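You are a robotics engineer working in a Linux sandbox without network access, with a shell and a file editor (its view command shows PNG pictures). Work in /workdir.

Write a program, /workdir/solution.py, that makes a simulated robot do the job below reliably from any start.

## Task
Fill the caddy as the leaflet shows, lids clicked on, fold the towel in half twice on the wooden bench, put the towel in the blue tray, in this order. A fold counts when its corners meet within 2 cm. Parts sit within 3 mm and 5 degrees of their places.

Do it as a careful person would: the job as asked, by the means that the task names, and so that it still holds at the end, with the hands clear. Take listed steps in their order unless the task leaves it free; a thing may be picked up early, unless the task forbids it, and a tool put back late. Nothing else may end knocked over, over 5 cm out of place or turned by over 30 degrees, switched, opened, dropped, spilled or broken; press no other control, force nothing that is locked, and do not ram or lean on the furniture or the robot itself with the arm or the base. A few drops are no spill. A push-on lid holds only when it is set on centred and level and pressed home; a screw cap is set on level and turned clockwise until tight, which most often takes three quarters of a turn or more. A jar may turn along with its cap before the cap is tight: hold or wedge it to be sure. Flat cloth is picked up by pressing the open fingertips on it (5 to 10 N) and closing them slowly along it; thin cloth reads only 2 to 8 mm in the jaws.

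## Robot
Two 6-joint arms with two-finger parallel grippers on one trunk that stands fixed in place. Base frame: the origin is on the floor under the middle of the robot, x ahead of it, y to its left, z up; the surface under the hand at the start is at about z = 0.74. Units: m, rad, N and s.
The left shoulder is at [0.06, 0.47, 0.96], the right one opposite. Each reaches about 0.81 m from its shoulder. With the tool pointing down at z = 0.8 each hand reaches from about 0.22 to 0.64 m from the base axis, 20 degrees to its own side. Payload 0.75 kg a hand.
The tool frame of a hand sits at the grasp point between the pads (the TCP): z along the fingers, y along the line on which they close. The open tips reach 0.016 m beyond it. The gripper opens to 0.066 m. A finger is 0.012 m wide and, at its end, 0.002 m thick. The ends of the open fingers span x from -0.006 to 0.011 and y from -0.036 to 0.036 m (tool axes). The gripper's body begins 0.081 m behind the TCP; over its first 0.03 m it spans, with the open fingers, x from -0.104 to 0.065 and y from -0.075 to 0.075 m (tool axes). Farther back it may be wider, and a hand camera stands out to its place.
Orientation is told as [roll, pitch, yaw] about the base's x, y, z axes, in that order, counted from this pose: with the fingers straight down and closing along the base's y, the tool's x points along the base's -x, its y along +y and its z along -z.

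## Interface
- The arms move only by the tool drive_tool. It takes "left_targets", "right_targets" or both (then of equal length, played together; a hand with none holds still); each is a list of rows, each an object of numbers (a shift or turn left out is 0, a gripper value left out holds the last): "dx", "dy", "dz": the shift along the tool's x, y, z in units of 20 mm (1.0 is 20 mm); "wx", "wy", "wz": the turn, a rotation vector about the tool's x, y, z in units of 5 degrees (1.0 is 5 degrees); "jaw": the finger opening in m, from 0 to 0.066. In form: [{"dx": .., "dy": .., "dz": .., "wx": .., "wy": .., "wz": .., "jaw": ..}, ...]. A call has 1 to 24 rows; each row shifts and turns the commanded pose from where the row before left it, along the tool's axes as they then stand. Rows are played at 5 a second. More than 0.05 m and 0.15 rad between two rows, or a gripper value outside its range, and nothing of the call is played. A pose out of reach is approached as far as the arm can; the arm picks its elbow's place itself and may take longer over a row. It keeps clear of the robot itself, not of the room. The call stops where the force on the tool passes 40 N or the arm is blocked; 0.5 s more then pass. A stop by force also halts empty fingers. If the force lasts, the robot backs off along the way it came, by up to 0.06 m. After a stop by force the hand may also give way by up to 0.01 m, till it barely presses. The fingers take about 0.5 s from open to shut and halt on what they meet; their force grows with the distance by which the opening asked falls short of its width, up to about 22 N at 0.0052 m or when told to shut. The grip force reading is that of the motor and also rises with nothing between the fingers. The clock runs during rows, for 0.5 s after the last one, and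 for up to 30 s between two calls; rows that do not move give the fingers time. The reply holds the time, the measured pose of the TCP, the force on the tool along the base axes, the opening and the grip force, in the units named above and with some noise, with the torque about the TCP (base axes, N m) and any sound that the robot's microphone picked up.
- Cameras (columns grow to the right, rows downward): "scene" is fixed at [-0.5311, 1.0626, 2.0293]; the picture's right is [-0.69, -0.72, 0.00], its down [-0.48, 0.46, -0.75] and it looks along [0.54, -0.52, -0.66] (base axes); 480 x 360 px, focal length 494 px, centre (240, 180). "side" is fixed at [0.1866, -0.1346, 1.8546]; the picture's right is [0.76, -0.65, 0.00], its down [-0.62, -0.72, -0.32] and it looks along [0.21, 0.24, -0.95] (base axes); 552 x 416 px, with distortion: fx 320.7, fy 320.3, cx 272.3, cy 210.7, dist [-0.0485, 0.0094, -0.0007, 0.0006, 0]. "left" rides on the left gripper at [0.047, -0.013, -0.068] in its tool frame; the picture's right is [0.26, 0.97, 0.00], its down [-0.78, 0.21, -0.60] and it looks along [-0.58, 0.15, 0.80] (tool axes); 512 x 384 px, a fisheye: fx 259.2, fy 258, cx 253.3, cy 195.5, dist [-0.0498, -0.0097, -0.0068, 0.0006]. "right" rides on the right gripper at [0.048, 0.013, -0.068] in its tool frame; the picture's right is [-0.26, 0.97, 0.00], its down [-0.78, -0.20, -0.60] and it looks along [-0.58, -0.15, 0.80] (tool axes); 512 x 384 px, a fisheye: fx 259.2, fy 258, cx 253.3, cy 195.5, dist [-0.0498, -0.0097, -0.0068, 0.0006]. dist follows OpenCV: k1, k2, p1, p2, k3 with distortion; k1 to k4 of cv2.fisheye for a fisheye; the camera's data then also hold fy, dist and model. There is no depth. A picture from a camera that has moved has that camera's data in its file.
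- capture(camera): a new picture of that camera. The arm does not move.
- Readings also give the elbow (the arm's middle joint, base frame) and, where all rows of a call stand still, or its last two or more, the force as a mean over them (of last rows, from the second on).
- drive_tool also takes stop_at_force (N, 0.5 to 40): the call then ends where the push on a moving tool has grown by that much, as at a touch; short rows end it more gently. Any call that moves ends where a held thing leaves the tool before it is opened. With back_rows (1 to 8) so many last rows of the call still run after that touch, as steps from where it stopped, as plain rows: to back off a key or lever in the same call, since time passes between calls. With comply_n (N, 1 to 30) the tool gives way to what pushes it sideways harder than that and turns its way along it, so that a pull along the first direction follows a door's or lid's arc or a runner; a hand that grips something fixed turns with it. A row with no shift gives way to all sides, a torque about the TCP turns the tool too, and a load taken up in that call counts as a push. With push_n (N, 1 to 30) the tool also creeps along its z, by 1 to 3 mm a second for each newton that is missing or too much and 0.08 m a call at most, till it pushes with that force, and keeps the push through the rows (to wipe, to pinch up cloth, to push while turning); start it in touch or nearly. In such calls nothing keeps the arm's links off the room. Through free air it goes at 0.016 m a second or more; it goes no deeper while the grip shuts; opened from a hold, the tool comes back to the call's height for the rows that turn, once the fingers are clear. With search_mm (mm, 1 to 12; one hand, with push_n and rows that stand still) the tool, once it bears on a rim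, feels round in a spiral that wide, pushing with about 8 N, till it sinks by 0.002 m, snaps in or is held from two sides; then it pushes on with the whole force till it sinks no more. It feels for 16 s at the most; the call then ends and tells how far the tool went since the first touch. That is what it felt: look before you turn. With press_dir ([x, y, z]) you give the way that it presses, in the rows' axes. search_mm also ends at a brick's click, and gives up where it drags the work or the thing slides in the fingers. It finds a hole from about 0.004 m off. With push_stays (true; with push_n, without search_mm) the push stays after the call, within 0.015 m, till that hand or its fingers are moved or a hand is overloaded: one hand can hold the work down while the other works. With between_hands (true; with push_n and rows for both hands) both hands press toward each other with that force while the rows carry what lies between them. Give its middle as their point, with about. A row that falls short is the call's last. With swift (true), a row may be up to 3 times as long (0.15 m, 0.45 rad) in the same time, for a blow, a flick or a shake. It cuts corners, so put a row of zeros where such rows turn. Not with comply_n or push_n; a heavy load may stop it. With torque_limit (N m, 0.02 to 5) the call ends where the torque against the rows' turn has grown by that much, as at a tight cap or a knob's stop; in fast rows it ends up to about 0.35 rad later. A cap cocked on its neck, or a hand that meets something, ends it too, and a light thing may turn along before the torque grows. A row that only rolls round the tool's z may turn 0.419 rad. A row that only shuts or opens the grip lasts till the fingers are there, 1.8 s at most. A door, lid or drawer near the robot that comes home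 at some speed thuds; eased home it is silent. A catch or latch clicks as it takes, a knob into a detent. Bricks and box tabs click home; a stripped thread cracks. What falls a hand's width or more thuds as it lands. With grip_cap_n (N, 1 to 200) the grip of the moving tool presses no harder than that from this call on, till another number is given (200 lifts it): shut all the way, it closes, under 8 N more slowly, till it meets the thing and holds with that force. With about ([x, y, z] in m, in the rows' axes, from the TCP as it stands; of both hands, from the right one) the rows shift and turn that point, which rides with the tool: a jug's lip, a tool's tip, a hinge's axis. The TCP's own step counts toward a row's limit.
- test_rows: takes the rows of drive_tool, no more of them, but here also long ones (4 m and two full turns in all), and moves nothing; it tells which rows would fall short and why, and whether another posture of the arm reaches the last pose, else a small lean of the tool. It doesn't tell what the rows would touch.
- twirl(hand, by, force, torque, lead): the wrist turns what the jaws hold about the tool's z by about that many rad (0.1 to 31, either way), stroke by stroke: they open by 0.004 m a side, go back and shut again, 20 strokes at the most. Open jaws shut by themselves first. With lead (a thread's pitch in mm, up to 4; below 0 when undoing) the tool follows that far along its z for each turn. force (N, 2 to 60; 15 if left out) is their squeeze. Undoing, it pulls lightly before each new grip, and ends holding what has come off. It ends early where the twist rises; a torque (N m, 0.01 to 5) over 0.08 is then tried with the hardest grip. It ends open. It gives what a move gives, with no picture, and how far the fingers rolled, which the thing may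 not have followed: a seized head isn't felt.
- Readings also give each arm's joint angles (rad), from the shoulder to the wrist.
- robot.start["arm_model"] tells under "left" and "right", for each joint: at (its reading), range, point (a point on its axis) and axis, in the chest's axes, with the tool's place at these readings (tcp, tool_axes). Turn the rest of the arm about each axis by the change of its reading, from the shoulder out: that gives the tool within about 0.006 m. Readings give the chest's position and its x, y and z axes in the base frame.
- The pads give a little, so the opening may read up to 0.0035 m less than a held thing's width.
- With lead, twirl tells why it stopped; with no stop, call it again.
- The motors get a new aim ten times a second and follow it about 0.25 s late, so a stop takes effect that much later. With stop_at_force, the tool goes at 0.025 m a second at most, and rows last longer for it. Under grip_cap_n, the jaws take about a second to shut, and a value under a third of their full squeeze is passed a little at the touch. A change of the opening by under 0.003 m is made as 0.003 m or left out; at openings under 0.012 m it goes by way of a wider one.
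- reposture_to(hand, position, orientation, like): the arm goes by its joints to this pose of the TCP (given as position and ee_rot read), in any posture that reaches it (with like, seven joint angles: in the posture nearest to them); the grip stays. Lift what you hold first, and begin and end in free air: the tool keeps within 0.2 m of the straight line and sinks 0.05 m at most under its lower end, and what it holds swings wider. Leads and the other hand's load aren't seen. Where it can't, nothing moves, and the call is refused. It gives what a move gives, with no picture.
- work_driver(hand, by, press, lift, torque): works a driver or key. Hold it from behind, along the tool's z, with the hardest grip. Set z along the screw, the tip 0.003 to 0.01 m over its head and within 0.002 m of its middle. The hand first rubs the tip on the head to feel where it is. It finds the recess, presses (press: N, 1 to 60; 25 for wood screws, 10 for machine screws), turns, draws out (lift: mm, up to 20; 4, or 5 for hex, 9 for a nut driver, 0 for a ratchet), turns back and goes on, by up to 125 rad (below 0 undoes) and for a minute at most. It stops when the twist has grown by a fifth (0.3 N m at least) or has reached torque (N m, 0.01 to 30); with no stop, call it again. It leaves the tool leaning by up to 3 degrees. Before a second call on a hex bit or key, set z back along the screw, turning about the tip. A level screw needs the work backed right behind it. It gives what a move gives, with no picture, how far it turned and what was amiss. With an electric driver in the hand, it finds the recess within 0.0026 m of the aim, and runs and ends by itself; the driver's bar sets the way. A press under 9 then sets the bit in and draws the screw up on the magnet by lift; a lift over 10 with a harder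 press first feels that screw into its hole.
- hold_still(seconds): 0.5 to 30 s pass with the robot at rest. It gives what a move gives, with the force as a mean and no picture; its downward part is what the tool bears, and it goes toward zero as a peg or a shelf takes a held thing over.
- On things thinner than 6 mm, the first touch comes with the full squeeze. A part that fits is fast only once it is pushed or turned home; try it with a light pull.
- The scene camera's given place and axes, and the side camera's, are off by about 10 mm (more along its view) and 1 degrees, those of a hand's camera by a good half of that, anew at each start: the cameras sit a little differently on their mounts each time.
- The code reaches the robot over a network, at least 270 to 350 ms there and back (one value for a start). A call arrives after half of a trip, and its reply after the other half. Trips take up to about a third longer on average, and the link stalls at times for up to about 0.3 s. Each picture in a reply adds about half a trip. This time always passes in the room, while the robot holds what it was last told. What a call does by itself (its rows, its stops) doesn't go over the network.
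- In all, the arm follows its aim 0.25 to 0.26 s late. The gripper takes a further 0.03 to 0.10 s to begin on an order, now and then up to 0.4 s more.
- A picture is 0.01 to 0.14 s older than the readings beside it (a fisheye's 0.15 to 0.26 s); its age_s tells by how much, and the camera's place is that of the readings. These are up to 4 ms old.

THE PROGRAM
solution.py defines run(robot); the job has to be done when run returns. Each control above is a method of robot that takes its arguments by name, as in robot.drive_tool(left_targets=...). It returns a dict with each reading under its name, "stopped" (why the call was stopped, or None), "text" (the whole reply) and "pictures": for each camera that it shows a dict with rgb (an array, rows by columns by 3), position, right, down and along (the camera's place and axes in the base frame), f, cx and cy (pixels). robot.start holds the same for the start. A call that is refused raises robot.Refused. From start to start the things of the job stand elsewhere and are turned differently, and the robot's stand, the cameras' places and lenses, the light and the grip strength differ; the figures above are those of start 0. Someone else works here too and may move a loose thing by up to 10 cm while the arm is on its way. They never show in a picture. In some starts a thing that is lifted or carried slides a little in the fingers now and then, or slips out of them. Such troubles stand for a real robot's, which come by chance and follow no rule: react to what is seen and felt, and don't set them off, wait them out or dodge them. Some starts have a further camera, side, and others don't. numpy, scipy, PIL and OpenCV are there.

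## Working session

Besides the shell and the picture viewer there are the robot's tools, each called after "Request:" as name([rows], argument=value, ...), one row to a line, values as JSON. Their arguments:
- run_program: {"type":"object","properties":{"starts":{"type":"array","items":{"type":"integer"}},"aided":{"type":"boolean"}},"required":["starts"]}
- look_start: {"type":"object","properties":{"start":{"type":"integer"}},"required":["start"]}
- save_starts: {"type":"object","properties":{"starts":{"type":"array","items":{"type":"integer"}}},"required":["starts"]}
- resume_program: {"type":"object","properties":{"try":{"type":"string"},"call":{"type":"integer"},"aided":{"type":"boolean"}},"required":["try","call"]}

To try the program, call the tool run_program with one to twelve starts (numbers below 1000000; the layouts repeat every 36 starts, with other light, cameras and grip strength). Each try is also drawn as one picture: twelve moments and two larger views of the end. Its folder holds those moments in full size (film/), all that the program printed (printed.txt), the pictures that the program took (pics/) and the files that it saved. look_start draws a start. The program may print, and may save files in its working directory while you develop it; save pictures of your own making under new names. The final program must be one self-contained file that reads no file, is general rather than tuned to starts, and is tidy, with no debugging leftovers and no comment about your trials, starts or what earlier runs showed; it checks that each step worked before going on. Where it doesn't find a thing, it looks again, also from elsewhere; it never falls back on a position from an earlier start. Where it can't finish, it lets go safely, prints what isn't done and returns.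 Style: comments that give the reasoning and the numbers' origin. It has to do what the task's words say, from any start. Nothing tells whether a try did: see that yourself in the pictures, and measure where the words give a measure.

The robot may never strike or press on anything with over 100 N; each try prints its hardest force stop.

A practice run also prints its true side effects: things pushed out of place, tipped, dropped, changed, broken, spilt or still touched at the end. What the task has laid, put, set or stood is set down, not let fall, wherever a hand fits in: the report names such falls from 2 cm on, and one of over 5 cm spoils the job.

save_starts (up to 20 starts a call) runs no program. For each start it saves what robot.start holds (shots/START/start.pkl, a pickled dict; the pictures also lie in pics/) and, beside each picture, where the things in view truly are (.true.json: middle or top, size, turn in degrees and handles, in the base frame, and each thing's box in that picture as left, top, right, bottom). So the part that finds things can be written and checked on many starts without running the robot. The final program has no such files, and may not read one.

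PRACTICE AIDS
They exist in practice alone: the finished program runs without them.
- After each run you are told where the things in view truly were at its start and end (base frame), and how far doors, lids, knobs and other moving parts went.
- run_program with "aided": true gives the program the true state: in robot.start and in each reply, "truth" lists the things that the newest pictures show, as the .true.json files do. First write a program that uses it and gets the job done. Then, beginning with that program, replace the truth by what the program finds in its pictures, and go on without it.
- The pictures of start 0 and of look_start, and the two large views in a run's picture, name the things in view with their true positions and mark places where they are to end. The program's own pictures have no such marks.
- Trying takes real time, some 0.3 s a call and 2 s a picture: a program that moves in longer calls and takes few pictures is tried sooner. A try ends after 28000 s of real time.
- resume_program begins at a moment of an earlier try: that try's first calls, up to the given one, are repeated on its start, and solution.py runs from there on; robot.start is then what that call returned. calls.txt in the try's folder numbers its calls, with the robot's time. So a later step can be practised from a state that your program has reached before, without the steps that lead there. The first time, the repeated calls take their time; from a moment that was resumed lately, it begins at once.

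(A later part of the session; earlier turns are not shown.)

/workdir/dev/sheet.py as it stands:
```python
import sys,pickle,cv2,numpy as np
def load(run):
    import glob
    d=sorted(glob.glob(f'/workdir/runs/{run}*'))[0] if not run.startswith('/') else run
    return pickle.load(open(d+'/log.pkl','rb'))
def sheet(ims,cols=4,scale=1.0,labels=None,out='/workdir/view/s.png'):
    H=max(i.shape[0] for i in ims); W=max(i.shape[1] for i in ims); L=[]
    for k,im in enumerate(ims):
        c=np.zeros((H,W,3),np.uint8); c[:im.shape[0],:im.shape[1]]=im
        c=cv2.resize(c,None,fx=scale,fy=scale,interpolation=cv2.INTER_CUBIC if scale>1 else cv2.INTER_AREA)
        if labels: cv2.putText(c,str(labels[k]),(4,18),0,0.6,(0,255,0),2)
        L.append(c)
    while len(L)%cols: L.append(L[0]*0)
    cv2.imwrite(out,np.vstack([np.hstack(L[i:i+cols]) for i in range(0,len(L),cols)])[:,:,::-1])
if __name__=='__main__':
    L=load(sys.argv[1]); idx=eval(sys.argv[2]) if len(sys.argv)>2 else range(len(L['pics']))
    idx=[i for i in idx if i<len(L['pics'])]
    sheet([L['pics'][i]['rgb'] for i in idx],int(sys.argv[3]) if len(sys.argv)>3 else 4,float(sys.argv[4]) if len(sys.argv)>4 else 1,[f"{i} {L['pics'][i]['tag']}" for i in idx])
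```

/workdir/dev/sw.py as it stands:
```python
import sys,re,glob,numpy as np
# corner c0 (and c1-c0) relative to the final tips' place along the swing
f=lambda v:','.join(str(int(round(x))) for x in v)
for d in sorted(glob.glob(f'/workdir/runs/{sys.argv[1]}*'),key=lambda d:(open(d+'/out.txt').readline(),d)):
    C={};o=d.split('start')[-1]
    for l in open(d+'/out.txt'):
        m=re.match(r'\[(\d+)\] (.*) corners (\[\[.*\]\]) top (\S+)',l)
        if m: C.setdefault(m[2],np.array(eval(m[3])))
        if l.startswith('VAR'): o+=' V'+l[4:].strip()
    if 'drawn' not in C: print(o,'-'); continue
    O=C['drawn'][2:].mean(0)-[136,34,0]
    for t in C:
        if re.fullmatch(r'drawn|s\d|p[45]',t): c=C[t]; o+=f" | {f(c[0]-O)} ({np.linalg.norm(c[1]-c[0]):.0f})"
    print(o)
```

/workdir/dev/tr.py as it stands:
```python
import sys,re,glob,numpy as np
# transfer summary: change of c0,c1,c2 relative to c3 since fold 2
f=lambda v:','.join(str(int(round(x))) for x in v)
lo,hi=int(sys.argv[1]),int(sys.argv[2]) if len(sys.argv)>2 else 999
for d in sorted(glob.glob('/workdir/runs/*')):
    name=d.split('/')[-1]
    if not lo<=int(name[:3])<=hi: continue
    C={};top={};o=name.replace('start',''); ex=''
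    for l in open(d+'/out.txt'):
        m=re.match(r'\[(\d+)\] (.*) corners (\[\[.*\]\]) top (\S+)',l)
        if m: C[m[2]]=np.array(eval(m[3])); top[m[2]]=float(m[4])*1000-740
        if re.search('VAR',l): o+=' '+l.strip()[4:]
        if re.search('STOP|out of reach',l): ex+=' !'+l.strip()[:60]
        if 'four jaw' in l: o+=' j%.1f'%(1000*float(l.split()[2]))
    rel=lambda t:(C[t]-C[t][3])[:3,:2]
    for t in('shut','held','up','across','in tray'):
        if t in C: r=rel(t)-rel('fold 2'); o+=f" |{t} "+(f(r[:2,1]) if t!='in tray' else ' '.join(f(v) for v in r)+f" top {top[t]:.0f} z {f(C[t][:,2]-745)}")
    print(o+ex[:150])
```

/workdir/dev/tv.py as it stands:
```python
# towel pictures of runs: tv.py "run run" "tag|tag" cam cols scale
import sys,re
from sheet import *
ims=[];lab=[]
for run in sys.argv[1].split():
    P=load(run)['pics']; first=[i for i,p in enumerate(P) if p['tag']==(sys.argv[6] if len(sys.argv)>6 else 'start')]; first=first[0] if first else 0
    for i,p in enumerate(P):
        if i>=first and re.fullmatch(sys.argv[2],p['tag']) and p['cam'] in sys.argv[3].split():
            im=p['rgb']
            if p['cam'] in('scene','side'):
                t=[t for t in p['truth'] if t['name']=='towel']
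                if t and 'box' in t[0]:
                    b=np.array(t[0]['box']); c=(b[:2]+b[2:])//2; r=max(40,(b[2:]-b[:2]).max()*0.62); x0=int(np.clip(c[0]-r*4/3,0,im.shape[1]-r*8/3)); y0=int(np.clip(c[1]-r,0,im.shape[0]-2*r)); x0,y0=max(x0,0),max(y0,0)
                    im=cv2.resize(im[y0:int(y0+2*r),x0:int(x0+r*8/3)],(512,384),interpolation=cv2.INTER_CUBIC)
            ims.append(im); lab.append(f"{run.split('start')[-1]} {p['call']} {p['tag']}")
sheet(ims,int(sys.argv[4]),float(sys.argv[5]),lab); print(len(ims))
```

```bash
cd /workdir; python dev/sw.py 064; python dev/pk.py 064 | sed 's/len [0-9 ]*//'; for d in runs/064*; do grep -h -E "room|shut r|four" $d/out.txt | sed -E 's/.*e=(\[[^]]*\]).*F=(\[.*\]) jaw=(.*)/e\1 F\2 \3/' | cut -c1-40| tr '\n' ' ' | tr -s ' '; echo; done
```

```text
165 V0 | 54,-343,4 (11) | 56,-348,6 (9) | 114,-344,6 (9) | 150,-290,6 (3) | 184,-226,0 (29) | 208,-173,0 (9) | 214,-120,2 (5) | 208,-62,4 (5) | 188,-25,4 (5) | 162,16,4 (5)
168 V0 | 32,-330,4 (9) | 36,-334,6 (8) | 120,-326,4 (33) | 174,-276,12 (5) | 188,-208,0 (2) | 212,-132,2 (2) | 218,-90,2 (2) | 206,-44,2 (2) | 182,-6,2 (1) | 154,22,4 (1)
171 V0 | 37,-351,4 (16) | 41,-364,8 (14) | 146,-340,20 (6) | 176,-273,12 (5) | 196,-253,30 (2) | 211,-148,2 (4) | 217,-109,2 (3) | 206,-62,2 (3) | 184,-24,2 (3) | 160,11,2 (3)
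174 V0 | 48,-328,4 (11) | 53,-336,4 (12) | 108,-334,6 (6) | 157,-286,8 (3) | 195,-212,0 (4) | 210,-166,0 (8) | 212,-130,2 (7) | 205,-76,2 (8) | 185,-32,2 (7) | 159,6,4 (7)
163 V1 | 46,-332,4 (36) | 74,-328,4 (35) | 104,-312,4 (35) | 132,-290,4 (15) | 200,-284,28 (18) | 220,-184,0 (14) | 224,-138,0 (14) | 214,-80,2 (13) | 192,-34,2 (11) | 170,2,2 (11)
166 V1 | 58,-350,4 (17) | 76,-346,4 (19) | 118,-322,4 (19) | 148,-280,4 (14) | 194,-282,20 (6) | 222,-208,0 (8) | 222,-152,0 (8) | 218,-114,0 (9) | 204,-74,2 (8) | 180,-20,0 (9)
169 V1 | -30,-315,4 (18) | -7,-339,10 (12) | 96,-366,8 (13) | 165,-323,14 (12) | 212,-248,2 (8) | 217,-188,0 (2) | 223,-135,4 (4) | 218,-83,4 (5) | 200,-41,4 (6) | 173,5,4 (6)
172 V1 | 38,-331,4 (14) | 42,-329,4 (12) | 82,-345,6 (8) | 146,-314,8 (9) | 190,-278,30 (5) | 217,-172,0 (4) | 218,-124,2 (5) | 208,-78,4 (4) | 190,-26,2 (3) | 164,13,2 (4)
164 V2 | 42,-348,5 (17) | 64,-360,6 (15) | 86,-348,25 (17) | 194,-270,20 (10) | 206,-248,33 (10) | 210,-152,3 (12) | 218,-110,2 (5) | 212,-80,3 (5) | 188,-36,3 (5) | 166,-8,3 (5)
167 V2 | 49,-316,5 (90) | 48,-316,5 (99) | 61,-330,15 (97) | 183,-280,15 (20) | 194,-172,0 (18) | 215,-148,0 (22) | 220,-102,0 (21) | 215,-58,0 (18) | 188,-12,0 (17) | 165,8,0 (17)
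170 V2 | 52,-321,6 (14) | 56,-325,6 (12) | 96,-341,8 (27) | 178,-288,14 (4) | 196,-183,2 (2) | 214,-146,2 (2) | 224,-110,2 (3) | 216,-67,2 (3) | 192,-32,2 (4) | 168,2,2 (4)
173 V2 | 48,-318,6 (13) | 50,-322,6 (13) | 75,-330,16 (19) | 176,-280,12 (10) | 191,-192,0 (14) | 214,-153,0 (5) | 221,-112,0 (4) | 213,-78,2 (4) | 194,-39,2 (2) | 169,13,2 (2)
163 1 f1 11,6 1,6 st 460,98 0,0 0,0 0,0 0,0 |p4 58,-74 |p5 36,-38 |fold 2 -2,4 3,-5 0,6 S=11 top 33 |in tray 1,-2 5,-6 -4,0 S=18 top 48 j4.6
164 2 f1 24,11 1,11 st 464,84 -2,0 -2,0 -2,0 -2,0 |p4 56,-67 |p5 34,-39 |fold 2 5,3 7,6 0,11 S=11 top 31 |in tray 11,5 9,9 -1,12 S=15 top 53 j2.8
165 0 f1 13,7 1,8 st 464,93 -1,0 -1,0 -1,0 -1,0 |p4 52,-62 |p5 26,-20 |fold 2 -1,4 0,0 1,8 S=9 top 31 |in tray 0,-12 -2,-9 -2,0 S=15 top 52 j3.2
166 1 f1 15,6 2,6 st 516,40 -3,0 -4,0 -4,0 -4,0 |p4 70,-112 |p5 48,-58 |fold 2 13,9 18,-1 2,7 S=18 top 33 |in tray 13,9 16,3 1,6 S=16 top 58 j4.6
167 2 f1 13,17 -4,4 st 460,92 0,0 0,0 -1,0 0,0 |p4 51,-54 |p5 30,-34 |fold 2 -7,15 -3,-1 -4,14 S=17 top 31 |in tray 4,-11 2,-15 -7,9 S=27 top 56 j4.8
168 0 f1 13,7 -1,7 st 458,82 0,0 0,0 0,0 0,0 |p4 47,-40 |p5 19,-13 |fold 2 -5,11 -4,12 -1,8 S=14 top 34 |in tray -3,2 -6,11 -3,7 S=14 top 48 j4.0
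169 1 f1 12,7 0,6 st 459,98 -2,0 -2,0 -2,0 -2,0 |p4 67,-77 |p5 41,-32 |fold 2 2,0 8,-3 0,7 S=13 top 43 |in tray 6,-15 9,-14 -1,0 S=19 top 48 j5.4
170 2 f1 12,5 0,6 st 464,95 0,0 0,0 0,0 0,0 |p4 58,-66 |p5 33,-32 |fold 2 0,-1 4,-2 1,6 S=9 top 29 |in tray 4,-13 6,-10 -1,4 S=18 top 59 j3.2
171 0 f1 19,6 1,7 st 454,36 0,0 -1,1 -1,1 -1,1 |p4 49,-58 |p5 25,-23 |fold 2 2,4 4,3 2,8 S=8 top 35 |in tray 8,8 7,8 0,8 S=13 top 40 j4.7
172 1 f1 14,5 -1,6 st 517,40 0,0 0,0 0,0 0,0 |p4 54,-62 |p5 29,-22 |fold 2 -4,8 -1,5 0,7 S=11 top 34 |in tray -5,8 -3,8 -2,7 S=12 top 49 j2.3
173 2 f1 15,7 -1,7 st 514,38 0,0 0,0 0,0 0,0 |p4 58,-72 |p5 33,-20 |fold 2 1,6 3,6 0,8 S=9 top 33 |in tray 1,8 4,9 -1,9 S=11 top 51 j2.0
174 0 f1 10,5 0,6 st 458,94 0,0 0,0 0,0 0,0 |p4 48,-70 |p5 22,-30 |fold 2 -2,4 -3,-2 0,5 S=8 top 42 |in tray -5,12 -5,8 -1,6 S=14 top 53 j4.0
scoop room 0.068 30 0.006500000000000027 e[ 7.4 -2.6 3.6] F[-2.3 -5.4 9.1] 0.00 four jaw 0.0046 
scoop room 0.068 30 0.005500000000000026 e[3.9 1.9 6.9] F[-4.7 -6.5 12.5] 0.0034 four jaw 0.0028 
scoop room 0.064 30 0.003500000000000024 e[ 2.6 -2.2 2.2] F[-3.4 -4.4 8.3] 0.00 four jaw 0.0032 
scoop room 0.072 30 0.001500000000000022 e[0.4 0.1 1.7] F[-6.1 -4.3 5. ] 0.0046 four jaw 0.0046 
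scoop room 0.069 30 -0.00149999999999998 e[ 4.6 -2.1 5.3] F[-1.3 -4.2 7.5] 0.00 four jaw 0.0048 
scoop room 0.053 30 -0.00449999999999998 e[1.6 0.7 3.2] F[-4.9 -6.6 8.3] 0.0044 four jaw 0.004 
scoop room 0.067 30 -0.00149999999999998 e[ 3.5 -1.5 3.2] F[-4.1 -6.2 8.7] 0.00 four jaw 0.0054 
scoop room 0.071 30 0.001500000000000022 e[2.8 0.7 1.8] F[-5. -6. 11.2] 0.0051 four jaw 0.0032 
scoop room 0.064 30 0.003500000000000024 e[2.7 0.4 4.2] F[-3.3 -4.6 8.6] 0.0051 four jaw 0.0047 
scoop room 0.061 30 0.000500000000000021 e[ 3.3 -0. 5.2] F[-6.2 -4.7 10.2] 0.00 four jaw 0.0023 
scoop room 0.068 30 0.003500000000000024 e[ 0.9 -2.3 2.1] F[-6.2 -4.3 9.1] 0.00 four jaw 0.002 
scoop room 0.068 30 -0.00149999999999998 e[1.3 0.1 2.2] F[-4.4 -4.5 8.3] 0.0042 four jaw 0.004 
```

```bash
cd /workdir; python dev/tr.py 61 64 | sed 's/!.*//'; cd dev; python tv.py "064_start165 064_start167 064_start170 064_start172 064_start174 064_start169" "touch|shut|tray" "right" 6 0.6 "folded towel"
```

```text
061_144 j3.1 |across -10,-8 |in tray 4,-11 3,-9 0,-2 top 53 z 4,2,2,1
061_145 j3.5 |across -6,4 |in tray -1,-6 7,4 -4,-2 top 55 z 4,4,11,1
062_146 j3.2 |across -4,-3 |in tray -3,-3 -2,-3 -2,0 top 56 z 7,6,2,1
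062_147 j1.6 |across 2,4 |in tray 0,2 0,4 -2,2 top 45 z 6,5,3,1
062_148 j2.5 |across -13,-9 |in tray -3,-13 -4,-9 -2,-5 top 58 z 7,6,10,1
062_149 j3.0 |across -1,2 |in tray 3,-1 -1,2 -1,0 top 52 z 7,5,2,1
062_150 j1.9 |across -11,-3 |in tray -1,-11 -5,-2 -3,-5 top 54 z 12,13,13,1
062_151 
062_152 j2.5 |across -3,0 |in tray -2,-2 0,0 -2,-1 top 46 z 6,4,2,1
062_153 j2.5 |across -8,-1 |in tray 1,-10 4,-3 0,-7 top 57 z 4,4,3,1
063_154 1 
063_155 2 
063_156 0 j3.2 |across -12,-2 |in tray 4,-12 0,-2 0,0 top 45 z 4,4,3,1
063_157 1 j2.5 |across 7,5 |in tray 2,3 10,2 -1,-4 top 47 z 4,5,8,1
063_158 2 j3.1 |across -8,0 |in tray -1,-8 -1,0 -3,0 top 60 z 6,4,2,1
063_159 0 j5.0 |across 7,7 |in tray -2,7 0,7 -2,2 top 60 z 5,6,2,1
063_160 1 j2.9 |across 7,8 |in tray 0,6 4,8 -2,0 top 46 z 3,5,2,1
063_161 2 j3.0 |across 2,4 |in tray -2,2 -2,4 -1,-1 top 48 z 7,6,2,1
063_162 0 j3.0 |across 0,0 |in tray 1,-1 6,0 -2,0 top 56 z 15,7,2,1
064_163 1 j4.6 |across -15,-10 |in tray 3,-6 2,-1 -4,-6 top 48 z 13,4,18,1
064_164 2 j2.8 |across 3,4 |in tray 6,2 2,3 -1,1 top 53 z 7,6,2,1
064_165 0 j3.2 |across -16,-9 |in tray 1,-16 -2,-9 -3,-8 top 52 z 10,9,15,1
064_166 1 j4.6 |across 1,5 |in tray 0,0 -2,4 -1,-1 top 58 z 4,1,3,1
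064_167 2 j4.8 |across -26,-14 |in tray 11,-26 5,-14 -3,-5 top 56 z 6,5,13,1
064_168 0 j4.0 |across -10,-1 |in tray 2,-9 -2,-1 -2,-1 top 48 z 7,7,3,1
064_169 1 j5.4 |across -14,-10 |in tray 4,-15 1,-11 -1,-7 top 48 z 9,7,15,5
064_170 2 j3.2 |across -12,-8 |in tray 4,-12 2,-8 -2,-2 top 59 z 7,5,3,1
064_171 0 j4.7 |across 1,1 |in tray 6,4 3,5 -2,0 top 40 z 7,5,3,1
064_172 1 j2.3 |across 1,3 |in tray -1,0 -2,3 -2,0 top 49 z 8,7,3,1
064_173 2 j2.0 |across 1,2 |in tray 0,2 1,3 -1,1 top 51 z 6,5,2,1
064_174 0 j4.0 |across 8,9 |in tray -3,8 -2,10 -1,1 top 53 z 7,6,2,1
18
```

View /workdir/view/s.png

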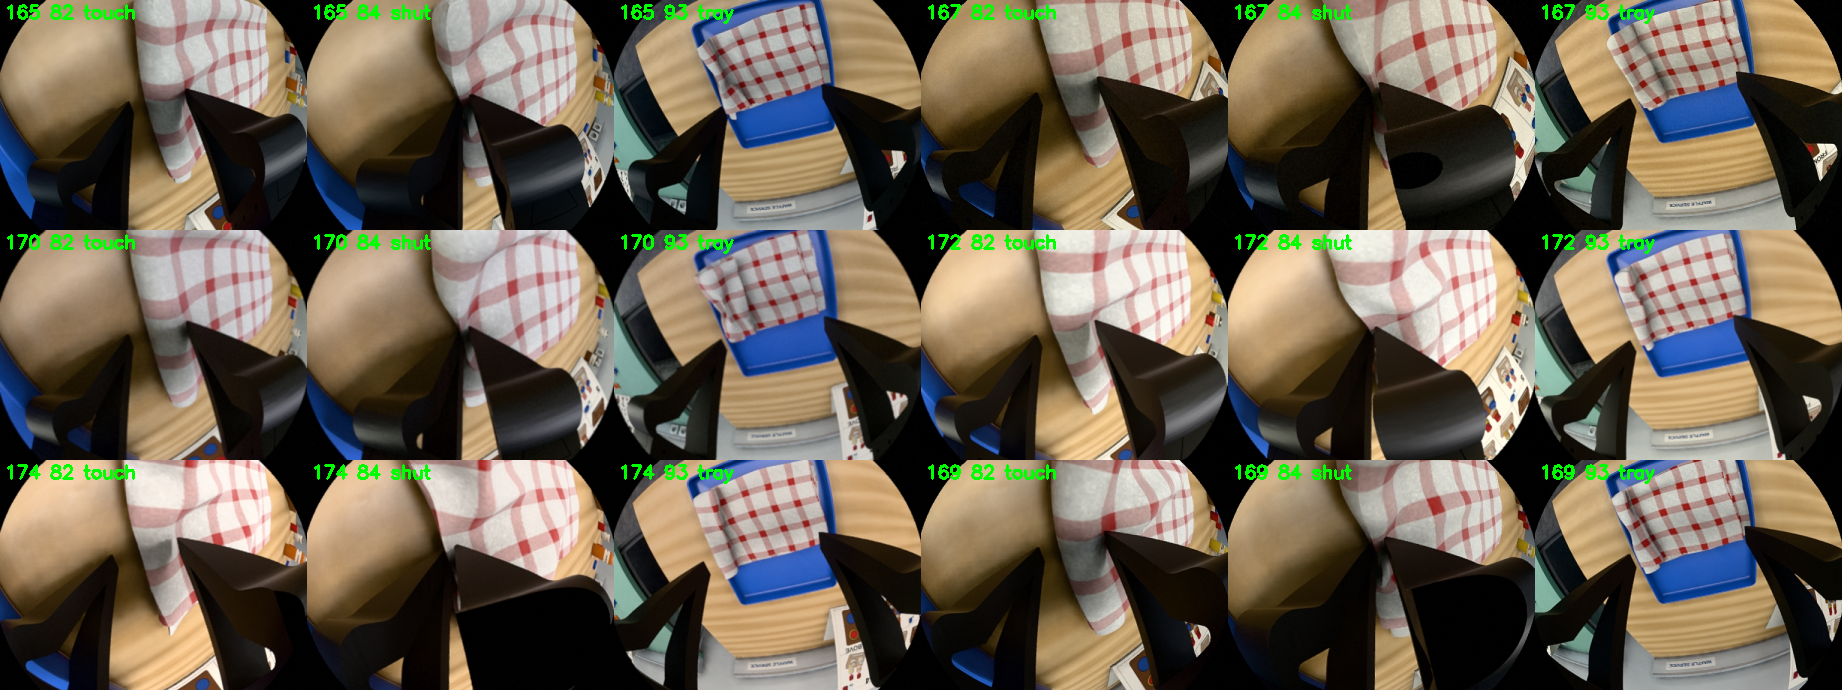

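```bash
cd /workdir/dev; python - <<'E'
from sheet import *
import glob
for d in sorted(glob.glob('/workdir/runs/064*')):
    p=[p for p in load(d)['pics'] if p['tag']=='in tray'][0]
    t=[t for t in p['truth'] if t['name']=='towel'][0]; tr=[t for t in p['truth'] if t['name']=='blue tray']
    c=tr[-1].get('centre') if tr else None
    print(d[-3:],((np.array(t['corners'])[:,:2]-c[:2])*1000).round().astype(int).tolist() if c else t['corners'],t['top_z'])
print(t,tr)
E
python tv.py "064_start165 064_start167 064_start170 064_start172 064_start174 064_start169 064_start166 064_start164" "in tray" "scene" 4 0.9
```

```text
163 [[-98, -102], [61, -100], [26, 104], [-131, 101]] 0.788
164 [[-103, -103], [66, -103], [59, 90], [-107, 93]] 0.793
165 [[-101, -102], [54, -103], [31, 103], [-127, 101]] 0.792
166 [[55, -108], [70, 83], [-98, 89], [-102, -101]] 0.798
167 [[-101, -112], [49, -95], [28, 103], [-124, 94]] 0.796
168 [[-105, -101], [51, -96], [30, 101], [-123, 97]] 0.788
169 [[-105, -103], [54, -103], [30, 103], [-127, 99]] 0.788
170 [[-104, -107], [40, -103], [22, 91], [-134, 82]] 0.799
171 [[-88, -104], [80, -103], [68, 103], [-97, 101]] 0.78
172 [[-102, -100], [58, -101], [36, 103], [-119, 99]] 0.789
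173 [[51, -103], [58, 95], [-104, 103], [-108, -100]] 0.791
174 [[-106, -104], [51, -103], [38, 98], [-114, 95]] 0.793
{'name': 'towel', 'centre': [0.384, -0.329, 0.753], 'corners': [[0.309, -0.419, 0.767], [0.466, -0.418, 0.769], [0.453, -0.217, 0.752], [0.301, -0.22, 0.746]], 'top_z': 0.793, 'own_corners': [[0.453, -0.217, 0.752], [0.453, -0.221, 0.751], [0.457, -0.223, 0.747], [0.458, -0.229, 0.746]], 'lies_open': 0.24} [{'name': 'blue tray', 'top': [0.415, -0.315, 0.745], 'size': [0.206, 0.276], 'yaw': -90.0}, {'name': 'blue tray', 'centre': [0.415, -0.315, 0.755], 'size': [0.216, 0.286, 0.03], 'yaw': -90.0, 'tilt': 0, 'foot_top_z': [0.74, 0.77]}]
8
```

View /workdir/view/s.png

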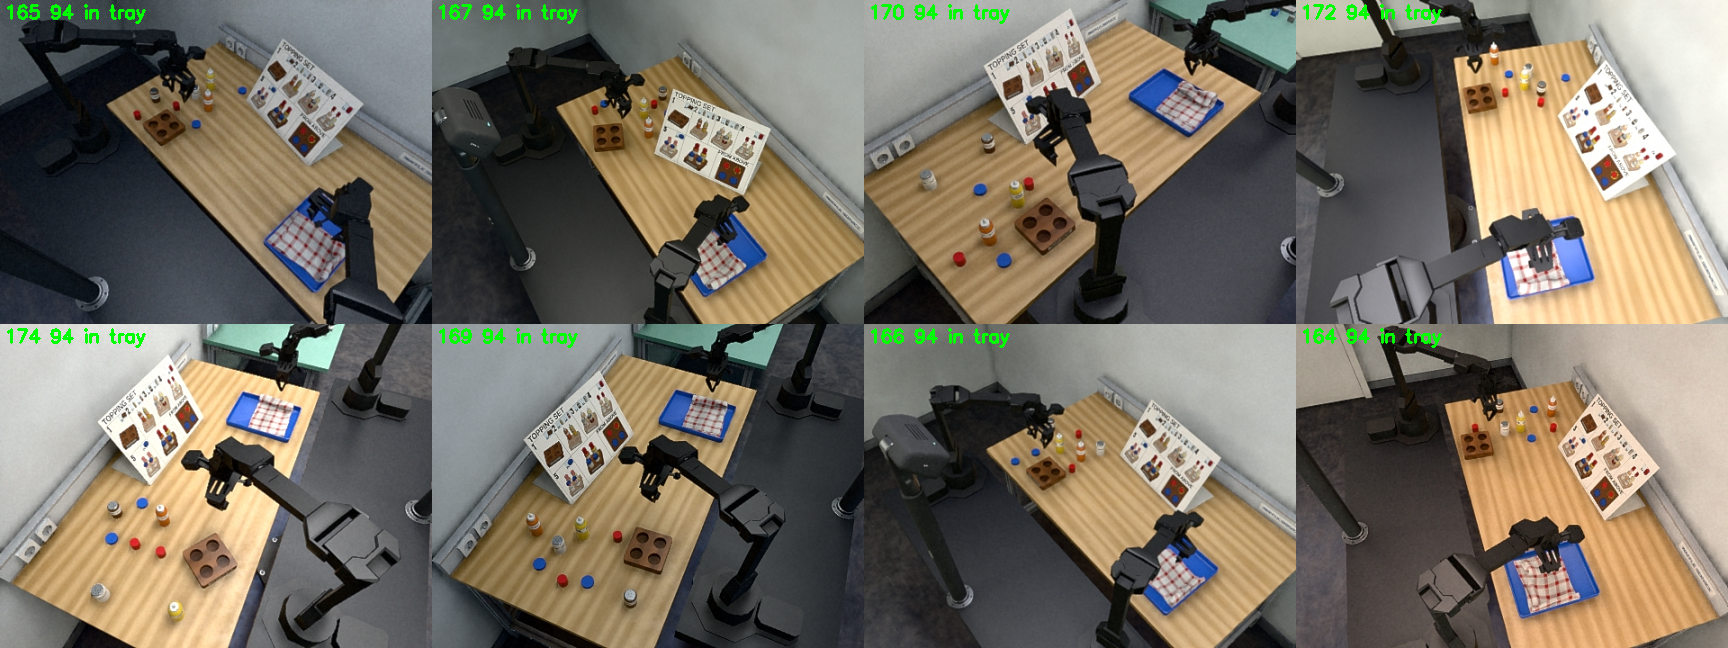

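```bash
cd /workdir; cat src/g_towel.py; cat dev/var.py
```

```text
# ---------------------------------------------------------------- folding the towel

TRIES = 3
PACKET = np.array([0.16, 0.225])    # the towel folded twice; the second fold's loop takes up some length
INSET = {'left': 0.032, 'right': 0.026}     # from a hand to the towel's end; the left one keeps off the caddy
TO_CORNER = np.array([0.136, 0.034])    # from the tips to the corner that trails from them (the pleat takes 24 mm)
# The right fingertips' way for the second fold, counted from its end: towards the hem, along the crease and up
# (mm), then the hand's turn and lean (degrees). It stays within half the crease's length of the crease's middle,
# so the lying half is never tugged, and swings out over the hem, so the corners trail and aren't tucked under.
SWING = [(45, -300, 160, -70, 0), (75, -250, 165, -35, 0), (100, -215, 155, -10, 0), (120, -175, 135, 10, 5),
         (125, -128, 115, 30, 10), (115, -87, 90, 45, 15), (94, -47, 68, 60, 20)]
# Two stops on its last stretch: the pose, where the trailing corner lies then in a fold that comes out true
# (mm from the lying corner, as measured), and what share of a miss along each side the hand makes up for.
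SWING_STOPS = [((60, -18, 45, 73, 22), (51, -60), (0.0, 0.35)), ((28, -4, 32, 82, 25), (28, -27), (0.9, 0.9))]


def find_towel_and_tray(rig):
    """The spread towel lies in the middle of the bench and the tray on its right, give or take 0.15 m."""
    for shift in ((0, 0, 0), (0.03, 0.06, 0.05), (0, -0.05, 0.08)):
        views = survey(rig, shift)
        towel = find_patch(views, cloth_evidence, Patch(rig.bench + [-0.08, 0, 0.002], 0, TOWEL), 0.14, 15 * DEG)
        tray = find_patch(views[1::2], tray_evidence,
                          Patch(at_height(rig.bench - [0.14, 0.365, 0], TRAY_RIM), 0, TRAY), 0.16, 30 * DEG)
        if towel and tray:
            return towel, tray
    raise Trouble(f"the {'tray' if towel else 'towel'} is nowhere to be seen")


def find_from_above(rig, what, evidence, guess, slack):
    """Finds a patch with the right hand's camera, from ever higher up. Returns it and the view."""
    right = rig.right
    for height, wider in ((0.93, 0.0), (1.0, 0.06), (1.07, 0.12)):
        # From beside its near half, the camera sees it between and behind the fingers.
        rig.move(right, holding(right, at_height(guess.middle - AHEAD * 0.05, height), TOOL_DOWN), jaw=OPEN, rest=2)
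        rig.robot.tag=what  #D
        view = rig.look(right)
        patch = find_patch([view], evidence, guess, slack + wider, (12 + 150 * wider) * DEG)
        if patch:
            return patch, view
    raise Trouble(f'the {what} is nowhere to be seen')


def crease_axes(arm, bearing):
    """The fingers close along the towel's short side; the left hand leans away from the caddy beside it."""
    return tool_axes(bearing - 90 * DEG, 15 * DEG if arm.side > 0 else 0.0, bearing + 90 * DEG)


def pinch_midline(rig, towel):
    """Takes the towel halfway along both short sides. Returns the two points, or None."""
    ahead, across = towel.ways
    points = {arm: towel.middle + across * arm.side * (TOWEL[1] / 2 - INSET[arm.name]) for arm in rig.arms}
    axes = {arm: crease_axes(arm, towel.bearing) for arm in rig.arms}
    width = 0.040   # the pleat is then deep enough to hold
    # From high up a hand sees both long edges; from low down it sees to the millimetre where it is on the checks.
    # The hands turn by way of straight ahead, as the other way round ends at the wrist's stop.
    rig.play({arm: arm.path(*(holding(arm, at_height(points[arm], 0.97), facing)
                              for facing in (TOOL_DOWN, tool_axes(towel.bearing - 90 * DEG))), rest=2)
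              for arm in rig.arms})
    rig.robot.tag='high'  #D
    high = {arm: rig.look(arm) for arm in rig.arms}
    there = find_patch(list(high.values()), cloth_evidence, towel, 0.06, 3 * DEG)
    if there is None or np.linalg.norm(there.middle - towel.middle) > 0.025:     # it has been moved
        return None
    middles = {arm: halfway(high[arm], points[arm], ahead, TOWEL[0]) for arm in rig.arms}
    if all(middle is None for middle in middles.values()):
        return None
    points = {arm: either(middles[arm], points[arm]) for arm in rig.arms}
    rig.play({arm: arm.path(holding(arm, at_height(points[arm], 0.815), axes[arm]), jaw=width, rest=2)
              for arm in rig.arms})
    rig.robot.tag='low'  #D
    for arm in rig.arms:
        low, outward, inset = rig.look(arm), across * arm.side, INSET[arm.name]
        point = either(same_spot(high[arm], points[arm], low), points[arm])
        points[arm] = point + outward * (either(cloth_end(low, point, outward, inset, 0.02), inset) - inset)
    taken = pinch(rig, rig.arms, lambda arm, height, _: tips_at(at_height(points[arm], BENCH_Z + height), axes[arm]),
                  width, 9.0)
    return points if taken else None


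def crease_place(towel, tray, caddy):
    """The middle of the first fold: level with the tray, no nearer than the hands can lean, and with
    room for a finger between the towel's ends and the tray and the caddy, as far as these leave any."""
    right = tray.grid(0.01)[..., 1].max() + 0.03 + TOWEL[1] / 2
    left = surfaces([caddy])[:, 1].min() - 0.02 - TOWEL[1] / 2
    y = np.clip(towel.middle[1], right, left) if right < left else max(0.4 * left + 0.6 * right, right - 0.012)
    return np.array([np.clip(tray.middle[0] - 0.09, 0.31, 0.375), y, BENCH_Z])


def first_fold(rig, caddy):
    """Lifts the towel by its midline, so that the halves hang together, and lays it down with the crease nearest.

    Both hands keep their hold. Returns where their tips are and the tray.
    """
    for _ in range(TRIES):
        towel, tray = find_towel_and_tray(rig)
        log_towel(rig,'start')  #D
        points = pinch_midline(rig, towel)
        if points:
            break
        rig.play({arm: arm.path(holding(arm, at_height(arm.goal[0], 0.97), TOOL_DOWN)) for arm in rig.arms})
    else:
        raise Trouble('the towel cannot be picked up')
    half = np.linalg.norm(points[rig.left] - points[rig.right]) / 2 - 0.002     # a little slack
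    ends = {arm: crease_place(towel, tray, caddy) + LEFT * arm.side * half for arm in rig.arms}

    def pose(arm, back, height, lean=0.0):
        # The left hand, which lets go first, leans so that its pleat falls away from the cloth.
        lean *= DEG if arm is rig.left else 0
        return holding(arm, ends[arm] + [back, 0, height], turn(-LEFT * lean) @ crease_axes(arm, 0.0))

    # It hangs 0.14 m from the tips.
    carry_cloth(rig, {arm: arm.path(holding(arm, at_height(points[arm], 0.905), crease_axes(arm, towel.bearing)),
                                    step=0.015, rest=0) for arm in rig.arms})
    carry_cloth(rig, {arm: arm.path(pose(arm, 0.20, 0.17), step=0.015, rest=6) for arm in rig.arms})
    # The hem first meets the bench at a shallow angle, so that both layers trail the same way;
    # then the hands sink no faster than they draw, which keeps the cloth from piling up.
    paths = {}
    for arm in rig.arms:
        stops = [arm.goal, pose(arm, 0.11, 0.115), pose(arm, 0.05, 0.045, 10), pose(arm, 0, 0.012, 25)]
        rows = [row for a, b, count in zip(stops, stops[1:], (8, 11, 5)) for row in between(a, b, count, 0.0)]
        paths[arm] = rows + rows[-1:] * 5
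    carry_cloth(rig, paths)
    log_towel(rig,'fold 1')  #D
    return ends, tray


def draw_aside(rig, ends, tray):
    """Draws the folded towel along until the right hand can reach its left end, where the left hand then lets go.

    The right end rises clear of the tray. Returns where the left hand held it.
    """
    left, right = rig.arms
    span = np.linalg.norm(ends[left] - ends[right])
    # The second fold comes half a span from the left hand, and wants room for a tilted hand beside the tray.
    y = min(ends[left][1], tray.grid(0.01)[..., 1].max() + 0.08 + span / 2, 0.085)
    count = max(8, int((ends[left][1] - y) / 0.012))
    paths = {left: [], right: []}
    for share in np.arange(1, count + 1) / count:
        point, height = ends[left] + LEFT * (y - ends[left][1]) * share, 0.012 + DRAW * min(1, 2 * share)
        apart = math.sqrt(span ** 2 - height ** 2) - 0.11 * height      # the crease sags, so it spans less
        paths[left].append((*holding(left, point + UP * 0.012, left.goal[1]), 0.0))
        paths[right].append((*holding(right, point + [0, -apart, height], crease_axes(right, 0.0)), 0.0))
    carry_cloth(rig, paths)
    release_cloth(rig, [left])
    return point


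def watch_corner(rig, held):
    """Puts the left hand where it sees the hem and leaves room for the right one.

    Returns the lying half's outer corner and the bearing of its short side.
    """
    left = rig.left
    rig.move(left, holding(left, held + [0.03, 0.07, 0.16], tool_axes(-45 * DEG)), jaw=OPEN, rest=0)
    for offset, slack in (((0.075, 0.14, 0.195), 0.05), ((0.04, 0.14, 0.23), 0.12)):
        rig.move(left, holding(left, held + offset, tool_axes(0, 20 * DEG, -90 * DEG)), rest=2)
        rig.robot.tag='static'  #D
        view = rig.look(left)
        corner = cloth_corner(view, held + [TO_CORNER[0], 0.02, 0], 0.0, slack)
        if corner is not None:
            near, far = (cloth_end(view, corner - LEFT * back, AHEAD, 0.0, 0.045) for back in (0.02, 0.13))
            bearing = 0.0 if near is None or far is None else math.atan2(far - near, 0.11)
            return either(cloth_corner(view, corner, bearing, 0.01), corner), bearing
    raise Trouble("the towel's corner is nowhere to be seen")


def second_fold(rig, held):
    """The right hand, which still has the crease, brings its end over onto the other, watched by the left one.

    Returns the folded towel and whether its corners were seen to meet.
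    """
    left, right = rig.arms
    corner, bearing = watch_corner(rig, held)
    C=log_towel(rig,'drawn'); print('seen static',((corner-C[2:].mean(0))[:2]*1000).round(),'bearing %.1f'%(bearing/DEG))  #D
    ways = about_z(bearing).T[:2]
    lying = Patch(corner - PACKET / 2 @ ways, bearing, PACKET)

    def pose(ahead, across, height, yaw, lean):
        tips = at_height(corner + (np.array([ahead, across]) / 1000 - TO_CORNER + shift) @ ways, BENCH_Z + height / 1000)
        return holding(right, tips, tool_axes(bearing + yaw * DEG, lean * DEG, bearing + (yaw - 90) * DEG))

    def swing(*stops, step=0.012):
        carry_cloth(rig, {right: right.path(*(pose(*stop) for stop in stops), step=step)})

    stops = SWING
    for k,st in enumerate(SWING): shift=np.zeros(2); swing(st); log_towel(rig,f's{k}'); rig.look(left); print(f'tip s{k}',((right.position+right.axes[:,2]*TIP)*1000).round().astype(int).tolist()); stops=[]  #D
    for attempt in range(TRIES):
        shift = np.zeros(2)
        for stop, expected, share in SWING_STOPS:
            swing(*stops, stop)
            stops, expected = [], np.array(expected) / 1000
            C=log_towel(rig,'p4' if share[0]==0 else 'p5')  #D
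            # The top half turns by twice the angle by which the fold is still askew.
            seen = cloth_corner(rig.look(left), corner + expected @ ways, bearing - stop[0] / 200, 0.06, lying)
            miss = None if seen is None else ways @ (seen - corner) - expected
            if miss is not None:
                # Drawn towards the robot, the corner also swings to the left, by 0.6 of that.
                made_up = miss * share
                shift += np.clip([-made_up[0], -made_up[1] - 0.6 * made_up[0]], (-0.015, -0.008), (0.015, 0.025))
            print('seen',seen is not None and (((seen-C[:2].mean(0))[:2]*1000).round(),(miss*1000).round()),(shift*1000).round())  #D
        # Cloth cannot be pushed back, and a wrinkle in the hem drops out only when it is lifted again.
        true = miss is not None and abs(miss[0]) < 0.022 and -0.03 < miss[1] + 0.6 * miss[0] < 0.018
        if true or attempt == TRIES - 1:
            break
        stops = SWING[:1:-1] + SWING[1:]
    # The tips stay high until they are there, or they would drag the lying half along.
    for height in (28, 15):
        swing((0, 0, height, 90, 25), step=0.008)
        log_towel(rig,'p6' if height==28 else 'p7'); show(rig,right)  #D
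    release_cloth(rig, [right])
    rig.robot.tag='laid'  #D
    outer = cloth_corner(rig.look(left), corner, bearing, 0.04)
    print('seen outer',outer is not None and ((outer-corner)[:2]*1000).round(),true)  #D
    rig.move(left, (np.array([0.36, 0.30, 1.0]), TOOL_DOWN))
    return lying, true and outer is not None and np.linalg.norm(outer - corner) < 0.02


def scoop_loop(rig, packet, point, tray, depth):
    """Takes the folded towel by the loop of its second fold, which holds all four layers together.

    The hand is tilted, so that the lower tip gets under the loop. It takes no more than the loop, as the upper
    tip would otherwise gather more of the top layers than the lower one of the bottom, and shift the corners.
    Returns the point held and the tilt, or None.
    """
    right, width, gap = rig.right, 0.036, 0.010
    ahead, across = packet.ways
    # At the rim's height the lower finger stands out by 14 mm, and 1 mm more for each degree of tilt.
    room = (point - tray.middle) @ tray.ways[1] - TRAY[1] / 2 - gap - 0.008
    tilt = np.clip((room - 0.014) / 0.001, 0, 30) * DEG
    axes = right.leaned(point + across * depth + UP * TIP, tool_axes(packet.bearing, tilt, packet.bearing + 90 * DEG), ahead)

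    def pose(_, height, jaw):   # the lower tip slides along the bench while the upper one comes down
        lower = point + across * (depth - (gap + depth) * jaw / width) + UP * height
        return tips_at(lower + axes[:, 1] * jaw / 2, axes)

    rig.move(right, pose(right, 0.06, width), pose(right, 0.03, width), step=0.02, jaw=width, rest=2)
    rig.robot.tag='hover'  #D
    end = cloth_end(rig.look(right), point + UP * 0.008, -across, 0.0, 0.025)   # it bulges 8 mm over the bench
    print('scoop room %.3f %.0f'%(room,tilt/DEG),end)  #D
    if end is None:
        return None
    point = point - across * end
    return (point + across * depth, tilt) if pinch(rig, [right], pose, width, 2.0) else None


def put_in_tray(rig, packet, tray):
    """Draws the towel over the tray's rim by its last fold. Hanging free, its layers would fan out."""
    right = rig.right
    for depth in (0.017, 0.021, 0.025, 0.030):
        tray, _ = find_from_above(rig, 'tray', tray_evidence, tray, 0.11)
        packet, view = find_from_above(rig, 'folded towel', cloth_evidence, packet, 0.05)
        if depth==0.017: log_towel(rig,'fold 2')  #D
        across = packet.ways[1]
        loop, open_end = (packet.middle + way * either(cloth_end(view, at_height(packet.middle, BENCH_Z + height), way,
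                                                                 PACKET[1] / 2), PACKET[1] / 2)
                          for way, height in ((-across, 0.018), (across, 0.003)))
        taken = scoop_loop(rig, packet, at_height(loop, BENCH_Z), tray, depth)
        if taken:
            break
    else:
        raise Trouble('the folded towel cannot be picked up')
    held, tilt = taken
    print('four jaw',right.opening)  #D
    line = tray.middle + tray.ways[0] * np.clip((held - tray.middle) @ tray.ways[0], -0.025, 0.025)

    def tips(point, z, bearing=tray.bearing, tilt=tilt):
        return holding(right, at_height(point, z), tool_axes(bearing, tilt, bearing + 90 * DEG))

    # The open end has to drop in 10 mm clear of the left wall, which is 0.103 m from the middle.
    end = 0.103 - 0.010 - (open_end - held) @ across
    carry_cloth(rig, {right: right.path(tips(held - across * 0.015, 0.79, packet.bearing),
                                        tips(held - across * 0.06, 0.84, packet.bearing),
                                        tips(line + tray.ways[1] * 0.02, 0.84),
                                        tips(line + tray.ways[1] * end, TRAY_FLOOR + 0.04), step=0.012)})
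    log_towel(rig,'across')  #D
    # The towel is a little longer than the tray is wide, so the loop is set down inside the right wall.
    rig.move(right, tips(line - tray.ways[1] * 0.078, TRAY_FLOOR + 0.022, tilt=5 * DEG), step=0.008)
    release_cloth(rig, [right], 0.02)
    tray, view = find_from_above(rig, 'tray', tray_or_cloth_evidence, tray, 0.02)
    log_towel(rig,'in tray')  #D
    if not lies_in(view, tray):
        raise Trouble("the towel doesn't lie wholly in the tray")
def cone(phi,e,r,yaw,lean): return (r*math.cos(e*DEG)*math.sin(phi*DEG),-205-r*math.cos(e*DEG)*math.cos(phi*DEG),r*math.sin(e*DEG),yaw,lean)
V=startno()%3; TRIES=1; DRAW=0.098
E=[(42,45,44,39,32,25,19),(35,38,38,35,30,24,18),(32,41,44,41,34,26,19)][V]
if V==2: DRAW=0.068
SWING=[cone(p,e,r,p-90,l) for p,e,r,l in zip((25,55,80,100,120,135,149),E,(197,197,197,197,198,199,200),(0,0,0,5,10,15,20))]
print('VAR',V)
```

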